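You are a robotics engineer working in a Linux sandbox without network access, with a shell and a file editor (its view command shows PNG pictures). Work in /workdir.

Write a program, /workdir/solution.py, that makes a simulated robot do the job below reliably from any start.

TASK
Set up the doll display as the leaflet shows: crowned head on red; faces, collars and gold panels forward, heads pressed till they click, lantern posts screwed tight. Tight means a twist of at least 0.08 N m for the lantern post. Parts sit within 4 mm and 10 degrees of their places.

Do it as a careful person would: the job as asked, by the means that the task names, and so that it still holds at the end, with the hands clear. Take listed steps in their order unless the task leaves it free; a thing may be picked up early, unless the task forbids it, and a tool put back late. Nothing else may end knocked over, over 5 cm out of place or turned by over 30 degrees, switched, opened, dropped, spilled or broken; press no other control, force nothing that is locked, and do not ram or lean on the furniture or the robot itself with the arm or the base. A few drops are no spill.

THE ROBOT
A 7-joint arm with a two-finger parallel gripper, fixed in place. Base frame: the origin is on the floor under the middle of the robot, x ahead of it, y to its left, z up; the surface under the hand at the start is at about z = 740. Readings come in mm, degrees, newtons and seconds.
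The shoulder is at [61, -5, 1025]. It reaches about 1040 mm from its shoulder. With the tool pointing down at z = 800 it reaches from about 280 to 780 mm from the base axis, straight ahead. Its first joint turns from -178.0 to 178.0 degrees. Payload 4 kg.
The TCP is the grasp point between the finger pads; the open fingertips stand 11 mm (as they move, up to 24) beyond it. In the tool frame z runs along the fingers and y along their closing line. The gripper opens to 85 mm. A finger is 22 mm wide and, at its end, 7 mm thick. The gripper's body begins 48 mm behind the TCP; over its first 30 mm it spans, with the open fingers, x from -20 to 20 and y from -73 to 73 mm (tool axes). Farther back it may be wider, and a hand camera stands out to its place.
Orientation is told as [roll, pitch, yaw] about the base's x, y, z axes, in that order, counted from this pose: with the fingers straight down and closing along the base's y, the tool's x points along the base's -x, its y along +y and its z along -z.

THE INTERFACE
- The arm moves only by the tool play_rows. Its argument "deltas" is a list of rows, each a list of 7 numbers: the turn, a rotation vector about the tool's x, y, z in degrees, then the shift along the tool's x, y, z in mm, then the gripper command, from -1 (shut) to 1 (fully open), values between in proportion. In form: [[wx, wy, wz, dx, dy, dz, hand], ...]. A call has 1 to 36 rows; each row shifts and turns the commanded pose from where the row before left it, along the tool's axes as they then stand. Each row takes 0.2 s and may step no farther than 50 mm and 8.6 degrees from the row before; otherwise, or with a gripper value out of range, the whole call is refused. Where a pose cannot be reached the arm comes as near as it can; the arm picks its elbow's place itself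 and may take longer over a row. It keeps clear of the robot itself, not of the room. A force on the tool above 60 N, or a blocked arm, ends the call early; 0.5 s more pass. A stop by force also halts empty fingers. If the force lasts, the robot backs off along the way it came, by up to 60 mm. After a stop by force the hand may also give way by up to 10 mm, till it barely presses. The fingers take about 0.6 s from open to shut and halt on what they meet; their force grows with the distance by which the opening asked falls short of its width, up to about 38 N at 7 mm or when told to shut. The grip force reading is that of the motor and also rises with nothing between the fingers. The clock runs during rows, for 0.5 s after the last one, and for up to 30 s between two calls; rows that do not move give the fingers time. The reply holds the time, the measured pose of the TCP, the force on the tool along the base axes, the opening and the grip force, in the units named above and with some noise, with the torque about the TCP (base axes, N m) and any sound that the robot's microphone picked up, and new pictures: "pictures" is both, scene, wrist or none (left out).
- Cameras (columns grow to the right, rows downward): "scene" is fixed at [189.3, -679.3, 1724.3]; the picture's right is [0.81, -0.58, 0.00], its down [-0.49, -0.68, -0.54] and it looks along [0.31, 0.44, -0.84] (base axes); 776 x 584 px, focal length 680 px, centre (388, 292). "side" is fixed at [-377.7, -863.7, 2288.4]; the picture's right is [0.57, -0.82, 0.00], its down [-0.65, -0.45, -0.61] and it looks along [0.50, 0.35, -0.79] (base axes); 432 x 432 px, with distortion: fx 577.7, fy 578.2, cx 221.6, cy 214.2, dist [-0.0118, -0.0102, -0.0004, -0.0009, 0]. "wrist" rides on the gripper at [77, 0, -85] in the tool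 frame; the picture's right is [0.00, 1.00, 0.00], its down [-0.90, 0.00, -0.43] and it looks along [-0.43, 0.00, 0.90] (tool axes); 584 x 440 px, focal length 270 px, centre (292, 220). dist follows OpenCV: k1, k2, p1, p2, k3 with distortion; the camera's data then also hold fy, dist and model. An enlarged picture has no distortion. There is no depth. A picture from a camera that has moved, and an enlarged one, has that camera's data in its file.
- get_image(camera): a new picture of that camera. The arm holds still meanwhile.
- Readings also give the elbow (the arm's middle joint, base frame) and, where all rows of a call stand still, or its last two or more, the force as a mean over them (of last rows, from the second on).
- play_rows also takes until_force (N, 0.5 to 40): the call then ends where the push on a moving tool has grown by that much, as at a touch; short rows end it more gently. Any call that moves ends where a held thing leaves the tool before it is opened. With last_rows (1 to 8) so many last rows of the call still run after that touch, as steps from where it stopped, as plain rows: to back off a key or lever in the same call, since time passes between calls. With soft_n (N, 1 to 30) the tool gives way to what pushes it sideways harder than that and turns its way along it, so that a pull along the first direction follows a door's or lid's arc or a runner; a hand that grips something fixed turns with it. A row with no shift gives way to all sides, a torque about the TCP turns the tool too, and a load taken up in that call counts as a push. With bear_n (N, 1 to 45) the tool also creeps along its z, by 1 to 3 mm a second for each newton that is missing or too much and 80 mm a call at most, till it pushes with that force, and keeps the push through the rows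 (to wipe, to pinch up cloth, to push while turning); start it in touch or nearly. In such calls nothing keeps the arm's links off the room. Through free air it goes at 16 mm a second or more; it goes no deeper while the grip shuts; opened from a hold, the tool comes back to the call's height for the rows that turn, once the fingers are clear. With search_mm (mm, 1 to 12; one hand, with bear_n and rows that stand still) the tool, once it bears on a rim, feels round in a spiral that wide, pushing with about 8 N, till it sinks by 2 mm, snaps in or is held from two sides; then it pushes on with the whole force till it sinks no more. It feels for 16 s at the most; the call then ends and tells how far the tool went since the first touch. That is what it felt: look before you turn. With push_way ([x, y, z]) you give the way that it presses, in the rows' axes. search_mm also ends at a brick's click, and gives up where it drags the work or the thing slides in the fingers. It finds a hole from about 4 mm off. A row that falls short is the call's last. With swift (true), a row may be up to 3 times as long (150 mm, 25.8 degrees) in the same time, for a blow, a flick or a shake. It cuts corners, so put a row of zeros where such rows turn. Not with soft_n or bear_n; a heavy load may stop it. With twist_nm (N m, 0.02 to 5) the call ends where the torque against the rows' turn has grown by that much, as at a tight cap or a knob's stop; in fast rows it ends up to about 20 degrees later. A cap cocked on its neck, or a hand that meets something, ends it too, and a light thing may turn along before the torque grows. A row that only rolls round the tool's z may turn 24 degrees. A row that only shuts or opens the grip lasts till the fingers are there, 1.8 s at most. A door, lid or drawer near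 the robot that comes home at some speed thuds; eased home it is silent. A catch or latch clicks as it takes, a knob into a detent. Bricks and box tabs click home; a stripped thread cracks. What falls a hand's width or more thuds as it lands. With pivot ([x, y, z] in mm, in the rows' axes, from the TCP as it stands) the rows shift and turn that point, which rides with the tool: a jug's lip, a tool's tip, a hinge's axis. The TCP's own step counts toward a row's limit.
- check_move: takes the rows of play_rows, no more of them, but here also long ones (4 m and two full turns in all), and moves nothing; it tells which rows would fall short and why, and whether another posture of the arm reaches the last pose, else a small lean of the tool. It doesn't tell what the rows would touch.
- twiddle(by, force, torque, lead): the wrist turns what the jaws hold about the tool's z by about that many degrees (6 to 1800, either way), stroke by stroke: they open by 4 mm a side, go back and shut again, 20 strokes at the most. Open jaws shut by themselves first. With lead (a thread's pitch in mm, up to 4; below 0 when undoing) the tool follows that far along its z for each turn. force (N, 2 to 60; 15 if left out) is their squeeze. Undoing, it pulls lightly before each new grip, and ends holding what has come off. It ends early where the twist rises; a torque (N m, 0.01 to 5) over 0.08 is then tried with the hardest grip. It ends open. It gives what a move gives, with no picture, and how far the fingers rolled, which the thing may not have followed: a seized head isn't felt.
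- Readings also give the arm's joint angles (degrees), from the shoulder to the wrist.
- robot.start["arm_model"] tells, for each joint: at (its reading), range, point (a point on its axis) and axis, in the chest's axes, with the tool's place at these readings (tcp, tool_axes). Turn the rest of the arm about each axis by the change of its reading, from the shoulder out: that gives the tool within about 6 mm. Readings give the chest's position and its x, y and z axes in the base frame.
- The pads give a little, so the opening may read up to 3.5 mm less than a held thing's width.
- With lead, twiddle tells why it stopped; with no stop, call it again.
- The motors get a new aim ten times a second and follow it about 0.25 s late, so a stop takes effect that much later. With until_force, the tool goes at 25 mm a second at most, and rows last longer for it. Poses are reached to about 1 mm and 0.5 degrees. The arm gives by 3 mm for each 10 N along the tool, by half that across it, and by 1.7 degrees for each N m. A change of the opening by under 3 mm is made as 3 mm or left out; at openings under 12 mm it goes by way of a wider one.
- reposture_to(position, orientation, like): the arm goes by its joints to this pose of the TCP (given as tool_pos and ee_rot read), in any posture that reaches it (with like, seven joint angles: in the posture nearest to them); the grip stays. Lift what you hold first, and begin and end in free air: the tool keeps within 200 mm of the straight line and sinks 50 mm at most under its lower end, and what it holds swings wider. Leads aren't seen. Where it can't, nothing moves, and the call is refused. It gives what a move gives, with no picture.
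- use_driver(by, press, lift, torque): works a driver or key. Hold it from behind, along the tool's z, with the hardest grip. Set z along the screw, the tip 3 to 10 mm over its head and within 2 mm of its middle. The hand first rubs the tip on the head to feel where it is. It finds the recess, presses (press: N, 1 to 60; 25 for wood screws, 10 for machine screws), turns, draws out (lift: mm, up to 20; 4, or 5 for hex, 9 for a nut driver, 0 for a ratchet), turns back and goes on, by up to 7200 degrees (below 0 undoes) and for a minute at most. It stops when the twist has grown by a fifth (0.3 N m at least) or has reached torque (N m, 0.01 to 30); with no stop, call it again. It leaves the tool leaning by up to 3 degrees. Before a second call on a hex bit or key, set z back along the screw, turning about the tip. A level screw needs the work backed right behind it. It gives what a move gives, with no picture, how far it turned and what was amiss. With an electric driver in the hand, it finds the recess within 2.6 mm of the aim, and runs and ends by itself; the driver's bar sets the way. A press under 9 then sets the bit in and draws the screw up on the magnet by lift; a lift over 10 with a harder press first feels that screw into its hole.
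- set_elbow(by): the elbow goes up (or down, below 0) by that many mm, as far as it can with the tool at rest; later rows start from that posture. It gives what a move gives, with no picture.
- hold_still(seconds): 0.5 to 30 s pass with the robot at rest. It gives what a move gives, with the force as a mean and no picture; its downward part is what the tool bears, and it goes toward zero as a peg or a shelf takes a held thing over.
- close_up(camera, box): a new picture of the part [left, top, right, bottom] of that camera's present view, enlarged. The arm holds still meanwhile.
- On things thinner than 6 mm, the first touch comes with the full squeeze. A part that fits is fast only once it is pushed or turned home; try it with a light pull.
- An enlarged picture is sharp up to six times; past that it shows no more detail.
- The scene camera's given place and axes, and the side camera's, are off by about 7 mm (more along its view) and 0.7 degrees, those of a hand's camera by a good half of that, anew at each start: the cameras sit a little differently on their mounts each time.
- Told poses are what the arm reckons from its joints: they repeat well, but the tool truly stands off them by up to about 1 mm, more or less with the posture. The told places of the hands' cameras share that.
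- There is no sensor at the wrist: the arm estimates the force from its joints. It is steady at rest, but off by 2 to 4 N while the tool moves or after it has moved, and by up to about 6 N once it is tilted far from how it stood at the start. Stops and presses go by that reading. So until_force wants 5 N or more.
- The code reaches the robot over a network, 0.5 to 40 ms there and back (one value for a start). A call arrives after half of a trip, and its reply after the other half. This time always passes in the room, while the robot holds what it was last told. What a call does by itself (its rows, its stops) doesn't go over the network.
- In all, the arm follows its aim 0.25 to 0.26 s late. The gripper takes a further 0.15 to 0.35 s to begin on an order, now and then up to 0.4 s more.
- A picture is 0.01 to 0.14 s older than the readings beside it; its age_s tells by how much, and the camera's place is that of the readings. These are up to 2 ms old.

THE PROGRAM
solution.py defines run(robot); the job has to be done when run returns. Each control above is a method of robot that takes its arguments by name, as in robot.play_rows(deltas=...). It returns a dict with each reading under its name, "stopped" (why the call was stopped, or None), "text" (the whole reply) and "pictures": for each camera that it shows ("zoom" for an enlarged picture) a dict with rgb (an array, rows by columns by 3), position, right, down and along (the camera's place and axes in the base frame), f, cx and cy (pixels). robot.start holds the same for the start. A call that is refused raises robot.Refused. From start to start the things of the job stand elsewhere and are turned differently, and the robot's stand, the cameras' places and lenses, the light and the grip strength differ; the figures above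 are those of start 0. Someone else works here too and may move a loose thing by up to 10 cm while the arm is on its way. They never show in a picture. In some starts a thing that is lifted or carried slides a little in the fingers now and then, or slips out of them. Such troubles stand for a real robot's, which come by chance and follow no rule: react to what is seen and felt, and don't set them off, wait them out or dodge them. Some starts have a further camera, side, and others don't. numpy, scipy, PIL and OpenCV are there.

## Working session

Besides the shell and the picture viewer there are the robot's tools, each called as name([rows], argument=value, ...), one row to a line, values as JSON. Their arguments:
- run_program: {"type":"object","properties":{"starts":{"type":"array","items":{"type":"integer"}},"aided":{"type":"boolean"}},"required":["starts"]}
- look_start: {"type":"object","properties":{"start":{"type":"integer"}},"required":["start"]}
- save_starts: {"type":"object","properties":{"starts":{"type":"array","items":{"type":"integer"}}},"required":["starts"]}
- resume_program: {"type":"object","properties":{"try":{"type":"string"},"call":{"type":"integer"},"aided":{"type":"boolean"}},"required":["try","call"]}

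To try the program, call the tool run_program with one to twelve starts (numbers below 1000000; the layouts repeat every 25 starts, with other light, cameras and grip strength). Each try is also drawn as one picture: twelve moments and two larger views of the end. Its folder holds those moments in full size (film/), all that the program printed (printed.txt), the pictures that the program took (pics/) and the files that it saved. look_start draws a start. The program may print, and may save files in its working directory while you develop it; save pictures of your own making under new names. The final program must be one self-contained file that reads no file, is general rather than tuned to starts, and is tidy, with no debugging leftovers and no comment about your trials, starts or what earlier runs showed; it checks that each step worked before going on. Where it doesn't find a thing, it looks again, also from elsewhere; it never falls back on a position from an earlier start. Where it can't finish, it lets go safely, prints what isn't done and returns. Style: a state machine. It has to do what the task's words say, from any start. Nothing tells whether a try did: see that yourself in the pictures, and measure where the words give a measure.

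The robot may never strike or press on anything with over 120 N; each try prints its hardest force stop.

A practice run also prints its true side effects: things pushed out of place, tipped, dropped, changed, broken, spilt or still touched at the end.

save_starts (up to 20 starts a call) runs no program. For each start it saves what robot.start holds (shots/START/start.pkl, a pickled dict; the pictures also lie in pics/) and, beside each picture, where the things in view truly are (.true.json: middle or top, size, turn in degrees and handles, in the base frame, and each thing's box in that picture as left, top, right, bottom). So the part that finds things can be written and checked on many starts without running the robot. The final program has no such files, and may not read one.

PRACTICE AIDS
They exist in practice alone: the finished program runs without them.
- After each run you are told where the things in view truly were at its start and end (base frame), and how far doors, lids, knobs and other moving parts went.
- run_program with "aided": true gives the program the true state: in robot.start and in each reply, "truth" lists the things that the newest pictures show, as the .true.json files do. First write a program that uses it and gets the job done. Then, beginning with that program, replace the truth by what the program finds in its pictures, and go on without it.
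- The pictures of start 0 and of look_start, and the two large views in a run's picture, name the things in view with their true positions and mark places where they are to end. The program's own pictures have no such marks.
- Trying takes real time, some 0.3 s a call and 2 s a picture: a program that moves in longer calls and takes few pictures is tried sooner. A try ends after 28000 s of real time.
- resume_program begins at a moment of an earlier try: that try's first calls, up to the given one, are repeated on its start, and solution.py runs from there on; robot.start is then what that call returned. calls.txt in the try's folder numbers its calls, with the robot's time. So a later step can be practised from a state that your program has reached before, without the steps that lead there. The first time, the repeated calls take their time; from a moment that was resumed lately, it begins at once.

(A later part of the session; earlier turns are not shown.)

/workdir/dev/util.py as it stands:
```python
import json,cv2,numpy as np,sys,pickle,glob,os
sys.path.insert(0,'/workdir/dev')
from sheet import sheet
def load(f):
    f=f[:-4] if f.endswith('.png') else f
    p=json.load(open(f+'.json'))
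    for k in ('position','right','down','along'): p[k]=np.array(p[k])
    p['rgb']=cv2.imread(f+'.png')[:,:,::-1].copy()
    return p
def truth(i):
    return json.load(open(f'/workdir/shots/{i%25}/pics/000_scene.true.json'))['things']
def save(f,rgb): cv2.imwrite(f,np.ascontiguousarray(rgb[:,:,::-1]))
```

```bash
cd /workdir && cat src/f_task.py
```

```text
# ---------------------------------------------------------------------------- the job

TOUCH = 7.0             # the force, in N, that counts as a touch
TIGHT = 0.15            # the twist, in N m, at which a post counts as tight
THREAD = 1200.0         # the least turn with which a post goes down its stud
MOST_TROUBLES = 9       # with one part, before the job is given up
MOST_STATES = 90        # likewise
# Where a part that has missed its holder is tried next: along the camera's view, and across it.
POKES = ((0, 0), (1.8, 0), (-1.8, 0), (0, 1.6), (0, -1.6), (3.6, 0), (-3.6, 0), (1.8, 1.8), (-1.8, -1.8), (1.8, -1.8), (-1.8, 1.8))
SLOT_POKES = tuple((across, 0) for across in (0, 0.6, -0.6, 1.2, -1.2, 1.8, -1.8))


@dataclass(eq=False)
class Job:
    kind: Kind
    seat: np.ndarray
    part: Thing = None
    placed: bool = False
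    done: bool = False
    turned: float = 0
    troubles: int = 0
    states: int = 0


class Builder:
    """The state machine. Each state is a method that returns the next one."""

    def __init__(self, robot):
        self.arm = Arm(robot)
        self.camera = Camera(self.arm)
        self.plinth, self.rack, self.block = Thing(PLINTH), Thing(RACK), Thing(BLOCK)
        self.fixtures = [self.plinth, self.rack, self.block, Thing(LEAFLET)]
        self.jobs = [Job(kind, seat) for kind, seat in LEAFLET_ORDER]
        self.parts = [Thing(job.kind) for job in self.jobs if job.kind is not PANEL]
        self.parts += [Thing(PANEL, slot, self.rack) for slot in RACK_SLOTS]
        self.job = self.jobs[0]
        self.table = self.transfer = self.goal = None
        self.last_seen, self.doubted, self.inspected = {}, set(), set()
        self.set_up = False

    def run(self):
        state = self.survey
        while state and self.job.troubles <= MOST_TROUBLES and self.job.states <= MOST_STATES:
            self.job.states += 1
            try:
                state = state()
            except Exception as trouble:
                print(f"{self.job.kind.name}: {trouble}")
                self.job.troubles += 1
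                state = self.recover
        if state:
            self.give_up()
        self.report()

    # ------------------------------------------------------------------------ what is known

    @property
    def things(self):
        return present(self.fixtures + self.parts)

    @property
    def others(self):
        return [thing for thing in self.things if thing is not self.job.part]

    @property
    def lost(self):
        return [thing for thing in self.fixtures + self.parts if thing.place is None]

    @property
    def holding(self):
        return self.job.part is not None and self.job.part.holder is self.arm

    def lose(self, thing):
        self.last_seen[thing] = Thing(thing.kind, thing.pose)
        thing.place = thing.holder = None

    def check_hold(self):
        if self.holding and self.arm.gap < self.transfer.grip.width - 6:
            self.lose(self.job.part)
            raise Trouble("it slipped out of the fingers")

    def roadmap(self):
        if self.holding:
            return Roadmap(Obstacles(self.others), self.arm.gap, Thing(self.job.kind, self.job.part.place))
        return Roadmap(Obstacles(self.things), self.arm.opening)

    def travel(self, pose, opening=None):
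        """Goes through free air to a pose; the fingers narrow as it sets out, or widen once it is there."""
        arm = self.arm
        arm.opening = min(arm.opening, opening or FULL_GAP)
        arrived = arm.follow(self.roadmap().route(arm.aim, pose), rest=1)
        self.check_hold()
        if not arrived:
            raise Trouble("the arm was stopped on its way")
        if opening and opening > arm.opening:
            arm.set_fingers(opening)
        arm.straighten()

    def view_from(self, poses):
        """A picture from the first of these poses that the arm can get to."""
        for pose in poses:
            if Obstacles(self.others).arm_room(pose, FULL_GAP) >= FREE:
                self.travel(pose, None if self.holding else FULL_GAP)
                return [self.camera.wide(self.things)]
        return []

    def look_round(self):
        """A picture from where the arm stands; the loose things that it shows to be gone count as lost."""
        view = self.camera.wide(self.things)
        for thing in self.things:
            if thing.holder is None and thing not in self.doubted and is_gone(thing, view, self.things):
                print(f"the {thing.kind.name} has been moved")
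                self.doubted.add(thing)
                self.lose(thing)
        return view

    def refresh(self, stand, view):
        """Brings the pose of the plinth, the rack or the block up to date, if the view shows it."""
        if stand and stand.known and sights(stand, [view], self.things, 1):
            if best_fit(stand, [view], self.things, [leeway(stand, 2, 1), leeway(stand, 30, 10)]) < FAIR:
                self.lose(stand)

    def find(self, views, usual):
        """Looks in the views for what is lost: first for the large things, last for the dark ones."""
        def rank(thing):
            return 0 if thing is self.plinth else 1 if thing in self.fixtures else 2 + (thing.kind.colour == "black")

        rack_lost = not self.rack.known
        for _, group in itertools.groupby(sorted(self.lost, key=rank), key=rank):
            discover(list(group), views, self.fixtures + self.parts, self.table, usual)
        if rack_lost and self.rack.known:
            spin(self.rack, views, self.things, 180)

    # ------------------------------------------------------------------------ finding things

    def survey(self):
        """Looks over the whole table, and calibrates the camera on the plinth."""
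        arm = self.arm
        arm.go(raised(arm.aim, max(0, 1110 - arm.aim[2, 3])))
        bearing = np.clip(heading(arm.pose[:3, 3] - SHOULDER), -45, 75)
        arm.reposture(shift(*SHOULDER[:2]) @ turn("z", bearing) @ tool_at((480, 0, 1110), 180, 20))
        views = [view for pose in survey_poses(-5.0 * self.job.troubles) for view in self.view_from([pose])]
        self.table, self.plinth.place = table_outline(views), None
        discover([self.plinth], views, self.fixtures, self.table)
        if not self.plinth.known:
            raise Trouble("the plinth was not found")
        self.adjust_camera(views, 0)
        self.find(views, usual=True)
        for turn_by, tilts in ((-85, (10, 20, 30, 40)), (85, (10, 20, 30, 40)), (0, (35, 20))):
            views += self.view_from(viewpoints(self.plinth.pose[:3, 3], 290, turn_by, tilts))
        self.adjust_camera(views, 3)
        self.find(views, usual=True)
        self.set_up = True
        return self.search if self.lost else self.choose

    def adjust_camera(self, views, least):
        self.camera.mount, self.plinth.pose = calibrate(self.plinth, views, least)
        for view in views:
            view.set_mount(self.camera.mount)

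    def search(self):
        """Looks for lost things: from several sides where they were last, then all over the table."""
        places = [seen.centre * [1, 1, 0] + TABLE_Z * UP for seen in self.last_seen.values()]
        rounds = [[viewpoints(place, distance, turn_by, tilts) for place in places]
                  for distance, turn_by, tilts in ((340, 0, (10, 20, 30)), (340, 70, (10, 25, 35)), (420, -70, (10, 25, 35)))]
        rounds.append([[pose] for pose in survey_poses(12 - 3 * self.job.troubles)])
        views = []
        for stations in rounds:
            if self.lost and stations:
                views += [view for poses in stations for view in self.view_from(poses)]
                self.find(views, usual=False)
        self.last_seen.clear()
        return self.choose

    # ------------------------------------------------------------------------ taking a part

    def choose(self):
        """Takes up the leaflet's next part; of several like ones, the farthest."""
        job = next((job for job in self.jobs if not job.done), None)
        if job is None:
            return self.inspect
        self.job = job
        if job.part is None:
            taken = [other.part for other in self.jobs]
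            job.part = max((part for part in self.parts if part.kind is job.kind and part not in taken),
                           key=lambda part: np.linalg.norm(part.centre - SHOULDER) if part.known else 0)
        if not (job.part.known and self.plinth.known):
            raise Trouble("it or the plinth was not found")
        return self.screw if job.placed else self.plan

    def stopovers(self):
        """Holders with poses where the part can be set down, to be taken anew."""
        part, kind = self.job.part, self.job.kind
        stand, seats = (self.rack, RACK_SLOTS) if kind is PANEL else (self.block, BLOCK_HOLES)
        if kind in (PANEL, *HEADS, *TREES) and stand.known:
            filled = [rider.place[:2, 3] for rider in riders_of(stand, self.things)]
            seats = [seat for seat in seats if all(np.linalg.norm(seat[:2, 3] - place) > 20 for place in filled)]
            yield stand, [stand.pose @ seat @ turn("z", yaw) for seat in seats for yaw in range(0, 360, 180 if kind is PANEL else 30)]
        places = free_spots(part.centre, self.others, self.table)
        for rest in sorted(kind.rests[:4], key=lean):
            if lean(rest) < 135:
                yield None, [shift(*place) @ turn("z", yaw) @ rest for place in places for yaw in range(0, 360, 30)]

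    def plan(self):
        """Plans the part's way to its seat; failing that, to a stopover, if possible one that leads there."""
        part, kind, others = self.job.part, self.job.kind, self.others
        seats, held = alike(kind, self.plinth.pose @ self.job.seat), self.transfer.grip if self.holding else None

        def options(least):
            yield self.plinth, next(transfers(part, seats, others, held, least), None)
            fallbacks = []
            for holder, poses in self.stopovers():
                for _ in range(6):
                    if not poses or not (transfer := next(transfers(part, poses, others, held, least), None)):
                        break
                    if next(transfers(Thing(kind, transfer.goal), seats, others), None):
                        yield holder, transfer
                    fallbacks += [(holder, transfer)] * (holder is None)
                    poses = [pose for pose in poses if max(mismatch(kind, pose, transfer.goal)) > 40]
            yield from fallbacks

        for least in (0.1,) if held else (NEAR, 0.1):
            for holder, transfer in options(least):
                if transfer:
                    self.transfer, self.goal = transfer, Thing(kind, transfer.goal)
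                    self.goal.hand_over(holder)
                    return self.carry if held else self.approach
        raise Trouble("there is no room to grasp it")

    def approach(self):
        """Goes above the part and looks at it closely."""
        part, expected = self.job.part, self.job.part.pose
        self.travel(raised(expected @ self.transfer.grasp, APPROACH), self.transfer.gaps[0])
        view = self.look_round()
        self.refresh(part.holder, view)
        if not self.last_seen:
            self.identify(part, view)
        if self.last_seen:
            return self.search
        part.pose = matched(part.kind, part.pose, expected)
        distance, angle = mismatch(part.kind, part.pose, expected)
        return self.plan if distance > 2.5 or angle > 4 else self.grip

    def identify(self, part, view):
        """Finds a part's exact pose and which way its front is turned; of a head, also whether it is the right one."""
        others = self.others
        if part.holder is None:
            best_fit(part, [view], others, [leeway(part, 2, 4), leeway(part, 8, 15)])
        close, start = [self.camera.zoom(view, part)], part.pose
        quality = pinpoint(part, close, others)
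        for other in self.parts:
            if other is not part and {other.kind, part.kind} == set(HEADS) and other.holder is None:
                twin = Thing(other.kind, start)
                if pinpoint(twin, close, others) > max(quality, FAIR):
                    part.holder, part.place, other.place = None, other.place, twin.place
                    raise Trouble("it was the other head")
        if quality < FAIR:
            self.lose(part)

    def grip(self):
        arm, part, grip = self.arm, self.job.part, self.transfer.grip
        tool = part.pose @ self.transfer.grasp
        arm.settle(raised(tool, 24), stride=30)
        if not arm.go(tool, stride=5, until_force=TOUCH + 2) and arm.pose[2, 3] > tool[2, 3] + 2.5:
            raise Trouble("the fingers met something on their way down")
        arm.set_fingers(0)
        if not -4.5 < arm.gap - grip.width < 2.5:
            arm.set_fingers(self.transfer.gaps[0])
            raise Trouble("the fingers did not close on it as they should")
        part.hand_over(arm)
        part.place = shift(0, -apply(part.place, (0, 0, grip.height))[1]) @ part.place
        arm.go(raised(arm.aim, APPROACH), stride=25)
        self.check_hold()
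        return self.carry

    # ------------------------------------------------------------------------ setting it in

    @property
    def lead(self):
        """How far above its goal the part meets what is to hold it."""
        return {None: 0, self.rack: 22, self.block: 15}.get(self.goal.holder, self.job.kind.lead)

    def tool_for(self, pose):
        return pose @ inverse(self.job.part.place)

    def height(self):
        return self.job.part.pose[2, 3] - self.goal.pose[2, 3]

    def carry(self):
        """Brings the part above its goal, and looks where the holder is and how the part lies in the fingers."""
        part, holder, grip = self.job.part, self.goal.holder, self.transfer.grip
        self.travel(raised(self.tool_for(self.goal.pose), self.lead + HOVER))
        view = self.look_round()
        self.refresh(holder, view)
        if self.last_seen:
            return self.search
        quality = fit_held(part, self.camera.zoom(view, part), self.things, grip)
        self.check_hold()
        if quality < FAIR:
            raise Trouble("it could not be made out in the fingers")
        change = np.abs(difference(self.tool_for(self.goal.pose), self.transfer.goal @ self.transfer.grasp))
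        return self.plan if change[:3].max() > 6 or change[3:].max() > 7 else self.insert

    def insert(self):
        """Lowers the part by touch, and tries nearby where it lands on the rim."""
        arm, kind = self.arm, self.job.kind
        arm.clicked, home = False, kind.proud * (self.goal.holder is self.plinth) + 2.5
        along = self.goal.pose[:3, 1] if kind is PANEL else self.goal.pose[:3, 3] - (arm.pose @ self.camera.mount)[:3, 3]
        for poke in SLOT_POKES if kind is PANEL else POKES:
            goal = shift(*apply(turn("z", heading(along)), (*poke, 0))) @ self.goal.pose
            if kind is not PANEL:
                arm.settle(raised(self.tool_for(goal), self.lead + 3), stride=10)
            elif not self.hook_in(goal):
                continue
            for force in (TOUCH, TOUCH, TOUCH + 5):
                arm.go(raised(arm.aim, -self.height() - 3), stride=2.5, until_force=force)
                self.check_hold()
                if self.height() < home:
                    return self.press if kind in HEADS and self.goal.holder is self.plinth else self.release
                if abs(self.height() - self.lead) < 1.5:
                    break
            stuck = self.height() < self.lead - 2.5
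            arm.go(raised(arm.aim, self.lead + 3 - self.height()), stride=10)
            if stuck:
                break
        raise Trouble("it did not go into its place")

    def hook_in(self, goal):
        """Dips a panel's outer corner into its slot, slides it to the slot's end and rights the panel there."""
        arm, side = self.arm, np.sign(self.goal.place[0, 3]) or 1
        corner = shift(side * PANEL.shape.bounds[1, 0])

        def tool(inward, height, angle):
            return self.tool_for(goal @ shift(-side * inward, 0, height) @ corner @ turn("y", side * angle) @ inverse(corner))

        arm.settle(tool(3, self.lead + 2.5, 3), stride=10)
        arm.go(tool(3, self.lead - 3.2, 3), stride=1.5, until_force=TOUCH)
        if (self.job.part.pose @ corner)[2, 3] > goal[2, 3] + self.lead - 1.5:
            arm.go(raised(arm.aim, 3))
            return False
        arm.follow([tool(-1.3, self.lead - 3, 3), tool(-1.3, self.lead - 3, 0), tool(0, self.lead - 4, 0)], stride=2, sweep=1)
        return True

    def press(self):
        """Presses a head till it clicks."""
        for force in (18, 24, 30):
            if not self.arm.clicked:
                self.arm.go(raised(self.arm.aim, -12), stride=1.5, until_force=force)
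                self.arm.go(raised(self.arm.aim, 1.5))
        if not self.arm.clicked:
            raise Trouble("it did not click")
        return self.release

    def release(self):
        part, goal = self.job.part, self.goal
        part.holder, part.place = goal.holder, goal.place
        if part.kind is POST and goal.holder:
            part.pose = raised(part.pose, POST.proud)
        self.arm.set_fingers(self.transfer.gaps[1])
        self.arm.go(raised(self.arm.aim, APPROACH), stride=20)
        if goal.holder is self.plinth:
            return self.verify
        self.job.troubles += 1
        return self.plan

    def is_seated(self, job, view):
        """Whether a job's part shows in its place; None if it does not show. If it is off its place, that is noted."""
        part = job.part
        part.place = matched(job.kind, raised(job.seat, POST.proud * (job.kind is POST)), part.place)
        seat, close = part.pose, [self.camera.zoom(view, part)]
        shown = fit(part, close, self.things, (1.5, 1.5, 2, 2, 2, 4 * (job.kind.period > 0))) >= FAIR
        distance, angle = mismatch(job.kind, part.pose, seat)
        if shown and (distance > 3.5 or angle > 8):
            return False
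        part.pose = seat
        return True if shown else None

    def verify(self):
        job, view = self.job, self.camera.wide(self.things)
        fit(self.plinth, [view], self.things, leeway(self.plinth, 2, 1))
        seated = self.is_seated(job, view)
        for turn_by in (0, 70):
            for view in self.view_from(viewpoints(job.part.centre, 240, turn_by)) if not seated else ():
                self.refresh(self.plinth, view)
                seated = self.is_seated(job, view)
        if seated is None:
            self.lose(job.part)
        if not seated:
            raise Trouble("it does not sit in its place")
        job.placed, job.done, job.turned = True, job.kind is not POST, 0
        self.doubted.clear()
        return self.choose

    def screw(self):
        """Turns a post down by its cup, stroke by stroke, till it holds against the fingers."""
        arm, job, post, grip = self.arm, self.job, self.job.part, POST.grips[0]
        pitch, yaws = plan_strokes(post, self.others)
        grasp = grip.tool(yaws[0], pitch)
        self.travel(raised(post.pose @ grasp, APPROACH), grip.width + SLACK)
        view = self.look_round()
        self.refresh(self.plinth, view)
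        if self.last_seen:
            return self.search
        start = raised(post.pose @ grasp, -POST.proud / 2)
        arm.settle(raised(start, 20), stride=30)
        if not arm.go(start, stride=5, until_force=TOUCH + 2) and arm.pose[2, 3] > start[2, 3] + 2.5:
            raise Trouble("the fingers met something on their way down")
        angles, sweep = (yaws[0] - yaws[1:], 8.4) if pitch else (yaws[0] - yaws[:0:-3][::-1], 23.0)

        def roll(sign):
            if not arm.follow([arm.aim @ inverse(grasp) @ turn("z", sign * angle) @ grasp for angle in angles], sweep=sweep):
                raise Trouble("the hand was stopped as it turned")

        twists = [0.0]
        for _ in range(int(2 * THREAD / angles[-1]) + 2):
            arm.set_fingers(0)
            if not -4.5 < arm.gap - grip.width < 2.5:
                arm.set_fingers(grip.width + SLACK)
                job.placed = False
                self.lose(post)
                raise Trouble("it is no longer on its stud")
            roll(-1)
            arm.follow([], rest=3)
            held = arm.twist(post.centre)
            arm.set_fingers(grip.width + SLACK, rest=4)
            twists.append(held - arm.twist(post.centre))
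            job.turned += angles[-1]
            roll(1)
            if job.turned > THREAD and min(twists[-2:]) > 0.08 and np.mean(twists[-2:]) > TIGHT:
                post.pose, job.done = raised(post.pose, -POST.proud), True
                arm.go(raised(start, APPROACH), stride=20)
                return self.choose
            arm.settle(start)
        raise Trouble("it did not get tight")

    # ------------------------------------------------------------------------ troubles, and the end

    def recover(self):
        """Rises clear, and takes the job up again from what is known."""
        if not self.set_up:
            return self.survey
        self.check_hold()
        if not self.holding and self.job.kind is POST and self.job.placed:
            self.arm.set_fingers(POST.grips[0].width + SLACK)
        self.arm.straighten()
        if self.roadmap().room(self.arm.aim) < FREE and np.isfinite(strain(raised(self.arm.aim, 30))):
            self.arm.go(raised(self.arm.aim, 30), stride=15)
        needed = self.plinth.known and (self.job.part is None or self.job.part.known)
        return self.choose if needed and not self.last_seen else self.search

    def inspect(self):
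        """Looks at the topmost parts of the finished display once more; one that is in doubt is verified anew."""
        for view in self.view_from(viewpoints(self.plinth.pose[:3, 3] + 40 * UP, 340, 0, (20, 30, 10, 40))):
            self.refresh(self.plinth, view)
            for job in self.jobs:
                if job.kind in (*HEADS, GLOBE, *TREES, PANEL) and job not in self.inspected and self.plinth.known:
                    self.inspected.add(job)
                    if not self.is_seated(job, view):
                        self.job, job.placed, job.done = job, False, False
                        return self.verify
        return None

    def give_up(self):
        """Sets down what the hand holds."""
        try:
            if self.holding:
                spot = free_spots(self.job.part.centre, self.others, self.table)[0]
                self.travel(shift(*spot + 90 * UP - self.job.part.centre) @ self.arm.aim)
        except (Trouble, self.arm.robot.Refused) as trouble:
            print(trouble)
        try:
            if self.holding:
                self.arm.go(raised(self.arm.aim, TABLE_Z - self.job.part.centre[2]), stride=4, until_force=TOUCH)
                self.arm.set_fingers(self.transfer.gaps[0])
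            self.arm.go(raised(self.arm.aim, 80), stride=20)
        except (Trouble, self.arm.robot.Refused) as trouble:
            print(trouble)

    def report(self):
        undone = [job.kind.name for job in self.jobs if not job.done]
        print("Not done: " + ", ".join(undone) if undone else "The display is set up.")


def run(robot):
    Builder(robot).run()
```

```bash
cd /workdir && cat dev/hooks.py dev/mk.sh dev/show.py dev/ed.py dev/brief.sh dev/from.sh; ls dev runs; df -h . | tail -1
```

```text
# ======== development hooks
import time, pickle, os, sys, traceback
np.set_printoptions(precision=1, suppress=True, linewidth=200)
LOG = open('log.txt', 'w', buffering=1); os.makedirs('v', exist_ok=True); DEV = dict(n=0, t0=time.time(), b=None)
LIMIT = 4200
KINDS = {k.name: k for k in list(globals().values()) if isinstance(k, Kind)}
def log(*a): print('%4d %5.0f' % (DEV['n'], DEV['b'].arm.reply.get('clock', 0)), *a, file=LOG)
def world(b):
    T = b.fixtures + b.parts
    return [(t.kind.name, t.place, None if t.holder is None else 'arm' if t.holder is b.arm else T.index(t.holder)) for t in T]
def wrap_state(name):
    f = getattr(Builder, name)
    def g(self):
        DEV['b'] = self; t = time.process_time(); log('==', name, self.job.kind.name if name != 'choose' else '')
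        if name in ('choose', 'carry', 'screw', 'inspect'):
            T = self.fixtures + self.parts
            pickle.dump(dict(world=world(self), jobs=[(T.index(j.part) if j.part else None, j.placed, j.done) for j in self.jobs], mount=self.camera.mount, tone=self.camera.tone, table=self.table, opening=self.arm.opening, state=name, job=self.jobs.index(self.job),
                             transfer=self.transfer and (self.job.kind.grips.index(self.transfer.grip) if self.transfer.grip in self.job.kind.grips else 0, self.transfer.grasp, self.transfer.goal, self.transfer.gaps),
                             goal=self.goal and (self.goal.place, self.goal.holder and T.index(self.goal.holder))), open('v/state%04d.pkl' % DEV['n'], 'wb'))
        try: r = f(self)
        except Exception as e:
            log('  !!', repr(e), '' if isinstance(e, Trouble) else traceback.format_exc()); raise
        if name == 'plan':
            tr = self.transfer; g = tr.grasp
            log('  plan', self.goal.holder.kind.name if self.goal.holder else 'table', 'w', tr.grip.width, 'gaps', tr.gaps, 'cost %.1f' % tr.cost, 'tilt', round(180 - lean(self.job.part.pose @ g)), round(180 - lean(tr.goal @ g)), 'cpu %.1f' % (time.process_time() - t))
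        if name in ('survey', 'search'): log('  lost', [t.kind.name for t in self.lost], 'cpu %.1f' % (time.process_time() - t), 'mount', difference(inverse(CAMERA) @ self.camera.mount, np.eye(4)))
        return r
    setattr(Builder, name, g)
for _n in 'survey search choose plan approach grip carry insert press release verify screw recover inspect give_up report'.split(): wrap_state(_n)
def wrap_fit(name):
    f = globals()[name]
    def g(thing, views, things, *a, **k):
        top = sys._getframe(1).f_code.co_name not in ('best_fit', 'recognise', 'calibrate', 'fit_held', 'pinpoint'); before = thing.pose
        q = f(thing, views, things, *a, **k); views = views if isinstance(views, list) else [views]
        if top: log('  %s %s q=%s' % (name, thing.kind.name, q and round(q, 2)), 'view', [getattr(v, 'id', 0) for v in views][:3], 'moved', difference(thing.pose, before) if name != 'fit_held' else difference(inverse(views[0].tool) @ thing.pose, inverse(views[0].tool) @ before))
        if top and len(views) == 1 and name != 'spin': DEV.setdefault('fits', []).append((views[0].id, thing.kind.name, before, thing.pose)); pickle.dump(DEV['fits'], open('v/fits.pkl', 'wb'))
        return q
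    globals()[name] = g
for _n in ('fit', 'best_fit', 'pinpoint', 'fit_held'): wrap_fit(_n)
def wrap_cam(name):
    f = getattr(Camera, name)
    def g(self, *a):
        v = f(self, *a); v.id = DEV['n']; p = DEV['pic']
        pickle.dump(dict(pic=dict(jpg=cv2.imencode('.png', p['rgb'])[1], f=p['f'], cx=p['cx'], cy=p['cy']), pose=v.tool, gap=self.arm.gap, mount=self.mount, tone=v.tone, world=world(DEV['b'])), open('v/%04d.pkl' % v.id, 'wb'))
        return v
    setattr(Camera, name, g)
wrap_cam('wide'); wrap_cam('zoom')
class Spy:
    def __init__(s, r): s.r = r; s.start = r.start; s.Refused = r.Refused
    def __getattr__(s, name):
        def g(**k):
            if time.time() - DEV['t0'] > LIMIT: raise KeyboardInterrupt('dev wall-clock guard')
            r = getattr(s.r, name)(**k); DEV['n'] += 1
            if name in ('get_image', 'close_up'): DEV['pic'] = list(r['pictures'].values())[0]
            b = DEV['b']; extra = ''
            if name == 'play_rows' and 'until_force' in k and b.holding:
                P = shift(*r['tool_pos']); P[:3, :3] = Rotation.from_euler('xyz', r['ee_rot'], degrees=True).as_matrix() @ FLIP[:3, :3]
                extra = difference(inverse(b.goal.pose) @ P @ b.job.part.place, np.eye(4))
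            if name == 'set_elbow' or r.get('stopped') or r.get('heard') or 'until_force' in k or (name == 'play_rows' and not np.any(np.array(k['deltas'])[:, :6])):
                log('   ', name[:5], k.get('until_force', ''), extra, 'F', r['contact_force'], 'Tz', r['torque'][2], 'gap', r['finger_gap'], 'q3', r['joint angles'][2], 'HEARD ' + str(r['heard']) if r.get('heard') else '', str(r['stopped'] or '')[:50])
            return r
        return g
def restore(b, run, n):
    S = pickle.load(open('/workdir/runs/%s/v/state%04d.pkl' % (run, n), 'rb')); T = b.fixtures + b.parts; DEV['n'] = n
    for t, (_, place, h) in zip(T, S['world']): t.place, t.holder = place, None if h is None else b.arm if h == 'arm' else T[h]
    for j, (p, placed, done) in zip(b.jobs, S['jobs']): j.part, j.placed, j.done = None if p is None else T[p], placed, done
    b.camera.mount, b.camera.tone, b.table, b.arm.opening, b.job, b.set_up = S['mount'], S['tone'], S['table'], S['opening'], b.jobs[S['job']], True
    if S['transfer']: b.transfer = Transfer(b.job.kind.grips[S['transfer'][0]], *S['transfer'][1:], 0)
    if S['goal']: b.goal = Thing(b.job.kind, S['goal'][0], None if S['goal'][1] is None else T[S['goal'][1]])
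    first = getattr(b, S['state']); b.survey = first
def run(robot):
    b = DEV['b'] = Builder(Spy(robot))
    if RESUME: restore(b, *RESUME)
    if STOP: setattr(b, STOP, lambda: None)
    try: b.run()
    finally: log('end real %.0f cpu %.0f' % (time.time() - DEV['t0'], time.process_time())); pickle.dump((world(b), b.table), open('v/end.pkl', 'wb'))
# mk.sh [RESUME tuple] [STOP state] [extra file]
cd /workdir; cat src/[a-f]_*.py dev/hooks.py $3 > solution.py; echo "RESUME=${1:-None}; STOP=${2:-None}" >> solution.py; python -m py_compile solution.py
"""show.py RUN cols scale n1 n2 ... : views with the model drawn over them (fitted poses where recorded)"""
from lib import *
KINDS={k.name:k for k in list(globals().values()) if isinstance(k,Kind)}
class FakeArm:
    def __init__(s,pose): s.pose=pose
def load_view(run,n,fitted=True):
    D=pickle.load(open('/workdir/runs/%s/v/%04d.pkl'%(run,n),'rb'));p=D['pic']
    v=View(dict(rgb=cv2.imdecode(p['jpg'],1),f=p['f'],cx=p['cx'],cy=p['cy']),D['pose'],D['gap'],D['mount']);v.set_tone(D['tone']);v.id=n;v.gap=D['gap']
    T=[Thing(KINDS[k],place) for k,place,h in D['world']];arm=FakeArm(D['pose'])
    for t,(k,place,h) in zip(T,D['world']): t.holder=None if h is None else arm if h=='arm' else T[h]
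    v.fitted=[]
    f='/workdir/runs/%s/v/fits.pkl'%run
    if fitted and os.path.exists(f):
        for i,name,before,after in pickle.load(open(f,'rb')):
            if i==n:
                c=[t for t in T if t.known and t.kind.name==name]
                if c:
                    t=min(c,key=lambda t:np.linalg.norm(t.pose[:3,3]-before[:3,3]));t.pose=after;v.fitted.append(t)
    return v,T
def tile(ims,cols):
    h=max(i.shape[0] for i in ims);w=max(i.shape[1] for i in ims);rows=-(-len(ims)//cols)
    S=np.zeros((rows*h,cols*w,3),np.uint8)
    for k,i in enumerate(ims): S[k//cols*h:k//cols*h+i.shape[0],k%cols*w:k%cols*w+i.shape[1]]=i
    return S
if __name__=='__main__':
    cols,scale=int(sys.argv[2]),float(sys.argv[3]);ims=[];run=sys.argv[1]
    for a in sys.argv[4:]:
        if '_start' in a: run=a;continue
        raw=a.endswith('r');n=int(a.rstrip('r'))
        v,T=load_view(run,n);im=draw(v,[] if raw else present(T),scale)
        cv2.putText(im,run[4:]+' '+str(n),(5,16),0,0.55,(0,255,255),1,cv2.LINE_AA);ims.append(im)
    cv2.imwrite('/tmp/s.png',tile(ims,cols))
def sub(f,a,b):
    f='/workdir/'+f; s=open(f).read(); assert s.count(a)==1,(f,s.count(a),a); open(f,'w').write(s.replace(a,b))
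def between(f,a,z,b):
    """replaces from the start of a up to the start of z"""
    f='/workdir/'+f; s=open(f).read(); assert s.count(a)==1,(f,s.count(a),a); i=s.index(a); j=s.index(z,i+1) if z else len(s); open(f,'w').write(s[:i]+b+s[j:])
A,B,C,D,E,F=['src/%s.py'%n for n in 'a_geometry b_parts c_arm d_vision e_plan f_task'.split()]
# brief.sh RUN [from] [to] : the log without the routine lines
awk -v a=${2:-0} -v b=${3:-99999} '$1>=a && $1<=b' /workdir/runs/$1/log.txt | grep -v '== \(choose\|plan\|approach\|grip\|carry\|insert\|release\|verify\|recover\)' | grep -v 'play_   F\|set_e\|play_ 9.0\|  fit plinth' | sed -e 's/stopped in row.*//; s/view \[[0-9]*\] moved//; s/q3 .*[0-9]  //; s/Tz [-0-9.]* //; s/  */ /g; s/\[ /[/g; s/play_ //; s/ -\?0\. / 0 /g; s/ -\?0\. / 0 /g' | cut -c1-130
# from.sh RUN pattern [lines] : brief log from the first line matching the pattern
n=$(grep -m1 "$2" /workdir/runs/$1/log.txt | awk '{print $1}'); bash /workdir/dev/brief.sh $1 $n | head -${3:-50}
dev:
__pycache__
all.sh
arm1.py
both.sh
brief.sh
bundle.py
cal0.py
col0.py
dry.py
e1.py
e10.py
e11.py
e12.py
e2.py
e3.py
e4.py
e5.py
e6.py
e7.py
e8.py
e9.py
ed.py
fake.py
fit1.py
fixw.py
from.sh
handov.py
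hooks.py
kin0.py
leaf.py
lib.py
lib0.py
m8.py
m_gilt.py
m_parts.py
m_plinth.py
m_tex.py
meas.py
mk.sh
reach.py
setup.py
sheet.py
show.py
showlog.py
t1.py
t2.py
t3.py
t_gone.py
t_hand.py
t_pan.py
t_pl.py
util.py
v1.py
v2.py
w0.py
why.py
worlds.py
worlds2.py
x1.py

runs:
003_start0
004_start0
005_start0
006_start0
007_start0
008_start0
009_start0
010_start0
011_start0
012_start0
013_start0
014_start0
015_start0
016_start0
017_start0
018_start1
018_start13
018_start14
018_start15
018_start19
018_start22
018_start3
018_start6
019_start0
020_start0
021_start0
021_start14
021_start3
022_start0
022_start3
023_start0
023_start39
023_start40
023_start44
023_start48
024_start3
025_start0
025_start27
025_start31
025_start39
025_start44
025_start48
/dev/vda        252G  3.2G   78G   4% /
```

```bash
cd /workdir && cat dev/lib.py dev/t_pan.py dev/t_pl.py; python dev/show.py 025_start0 2 1.4 503 025_start44 589
```

```text
import sys,time;sys.path.insert(0,'/workdir/dev')
from util import *
for f in sorted(glob.glob('/workdir/src/[a-e]_*.py')): exec(compile(open(f).read(),f,'exec'))
np.set_printoptions(precision=2,suppress=True,linewidth=170)
KN={'doll plinth':PLINTH,'screen panel':PANEL,'rush mat':MAT,'blue doll body':BLUE_BODY,'red doll body':RED_BODY,'tree tub':TUB,'green toy tree':GREEN_TREE,'pink toy tree':PINK_TREE,'lantern globe':GLOBE,'capped doll head':CAPPED_HEAD,'lantern post':POST}
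def draw(view,things,scale=1.0,names=False):
    im=cv2.resize(view.rgb[:,:,::-1].astype(np.uint8),None,fx=scale,fy=scale,interpolation=cv2.INTER_CUBIC).copy()
    for t in things:
        if apply(view.local,t.centre)[2]<20: continue
        X=apply(t.pose,t.kind.shape.edges(apply(inverse(t.pose),view.eye))[0]);X=X[view.shows(X,[o for o in things if o is not t and may_hide(o,t,view.eye)])]
        for p in (view.project(X)+.5)*scale-.5: cv2.circle(im,tuple(np.round(p*16).astype(int)),9,(255,255,0),-1,cv2.LINE_AA,4)
        if names and len(X): cv2.putText(im,t.kind.name[:7],tuple((view.project(t.centre)*scale+[10,-10]).astype(int)),0,0.4,(0,255,255),1,cv2.LINE_AA)
    return im
from show import *
import re
for r in (0,39,31,44,48):
    run='025_start%d'%r
    for l in open('/workdir/runs/%s/log.txt'%run):
        if ' fit screen' in l:
            n=int(l.split()[0]);v,T=load_view(run,n);t=v.fitted[0];v,T=load_view(run,n,False);T=present(T)
            t=min([o for o in T if o.kind is PANEL],key=lambda o:np.linalg.norm(o.centre-t.centre));seat=t.pose
            face=abs(unit(v.eye-t.centre)@seat[:3,1]);out=[]
            for sp in ((1.5,1,1.5,1.5,1.5,1),(6,1,5,1.5,7,1),(6,1,5,1.5,7,1)):
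                t.pose=seat;q=fit(t,[v],T,sp,seat@shift(0,0,62));s=sights(t,[v],T,1)
                out.append('q%.2f s%.1f %s'%(q,s[0].snugness(t.pose) if s else 0,np.round(difference(inverse(seat@shift(0,0,62))@t.pose@shift(0,0,62),np.eye(4))[[0,1,2,4]]).astype(int).tolist()))
            print(r,n,'x%d'%t.place[0,3],'face %.2f'%face,*out,sep=' | ')
from show import *
for r in sys.argv[1:]:
    F=[f for f in pickle.load(open('/workdir/runs/%s/v/fits.pkl'%r,'rb')) if f[1]=='plinth'];L=open('/workdir/runs/%s/log.txt'%r).read().split('\n');job={};cur=''
    for l in L:
        w=l.split()
        if len(w)>3 and w[2]=='==': cur=w[3][:2]+'.'+w[-1][:3]
        if w and w[0].isdigit(): job.setdefault(int(w[0]),cur)
    ref=[f[3] for f in F if job[f[0]]=='ca.hea'][0]
    print(r,*['%s%d(%.1f,%.1f)'%(job[f[0]],f[0],*(inverse(ref)@f[3])[:2,3]) for f in F if job[f[0]][:2] in('ca','in')][4:26])
```

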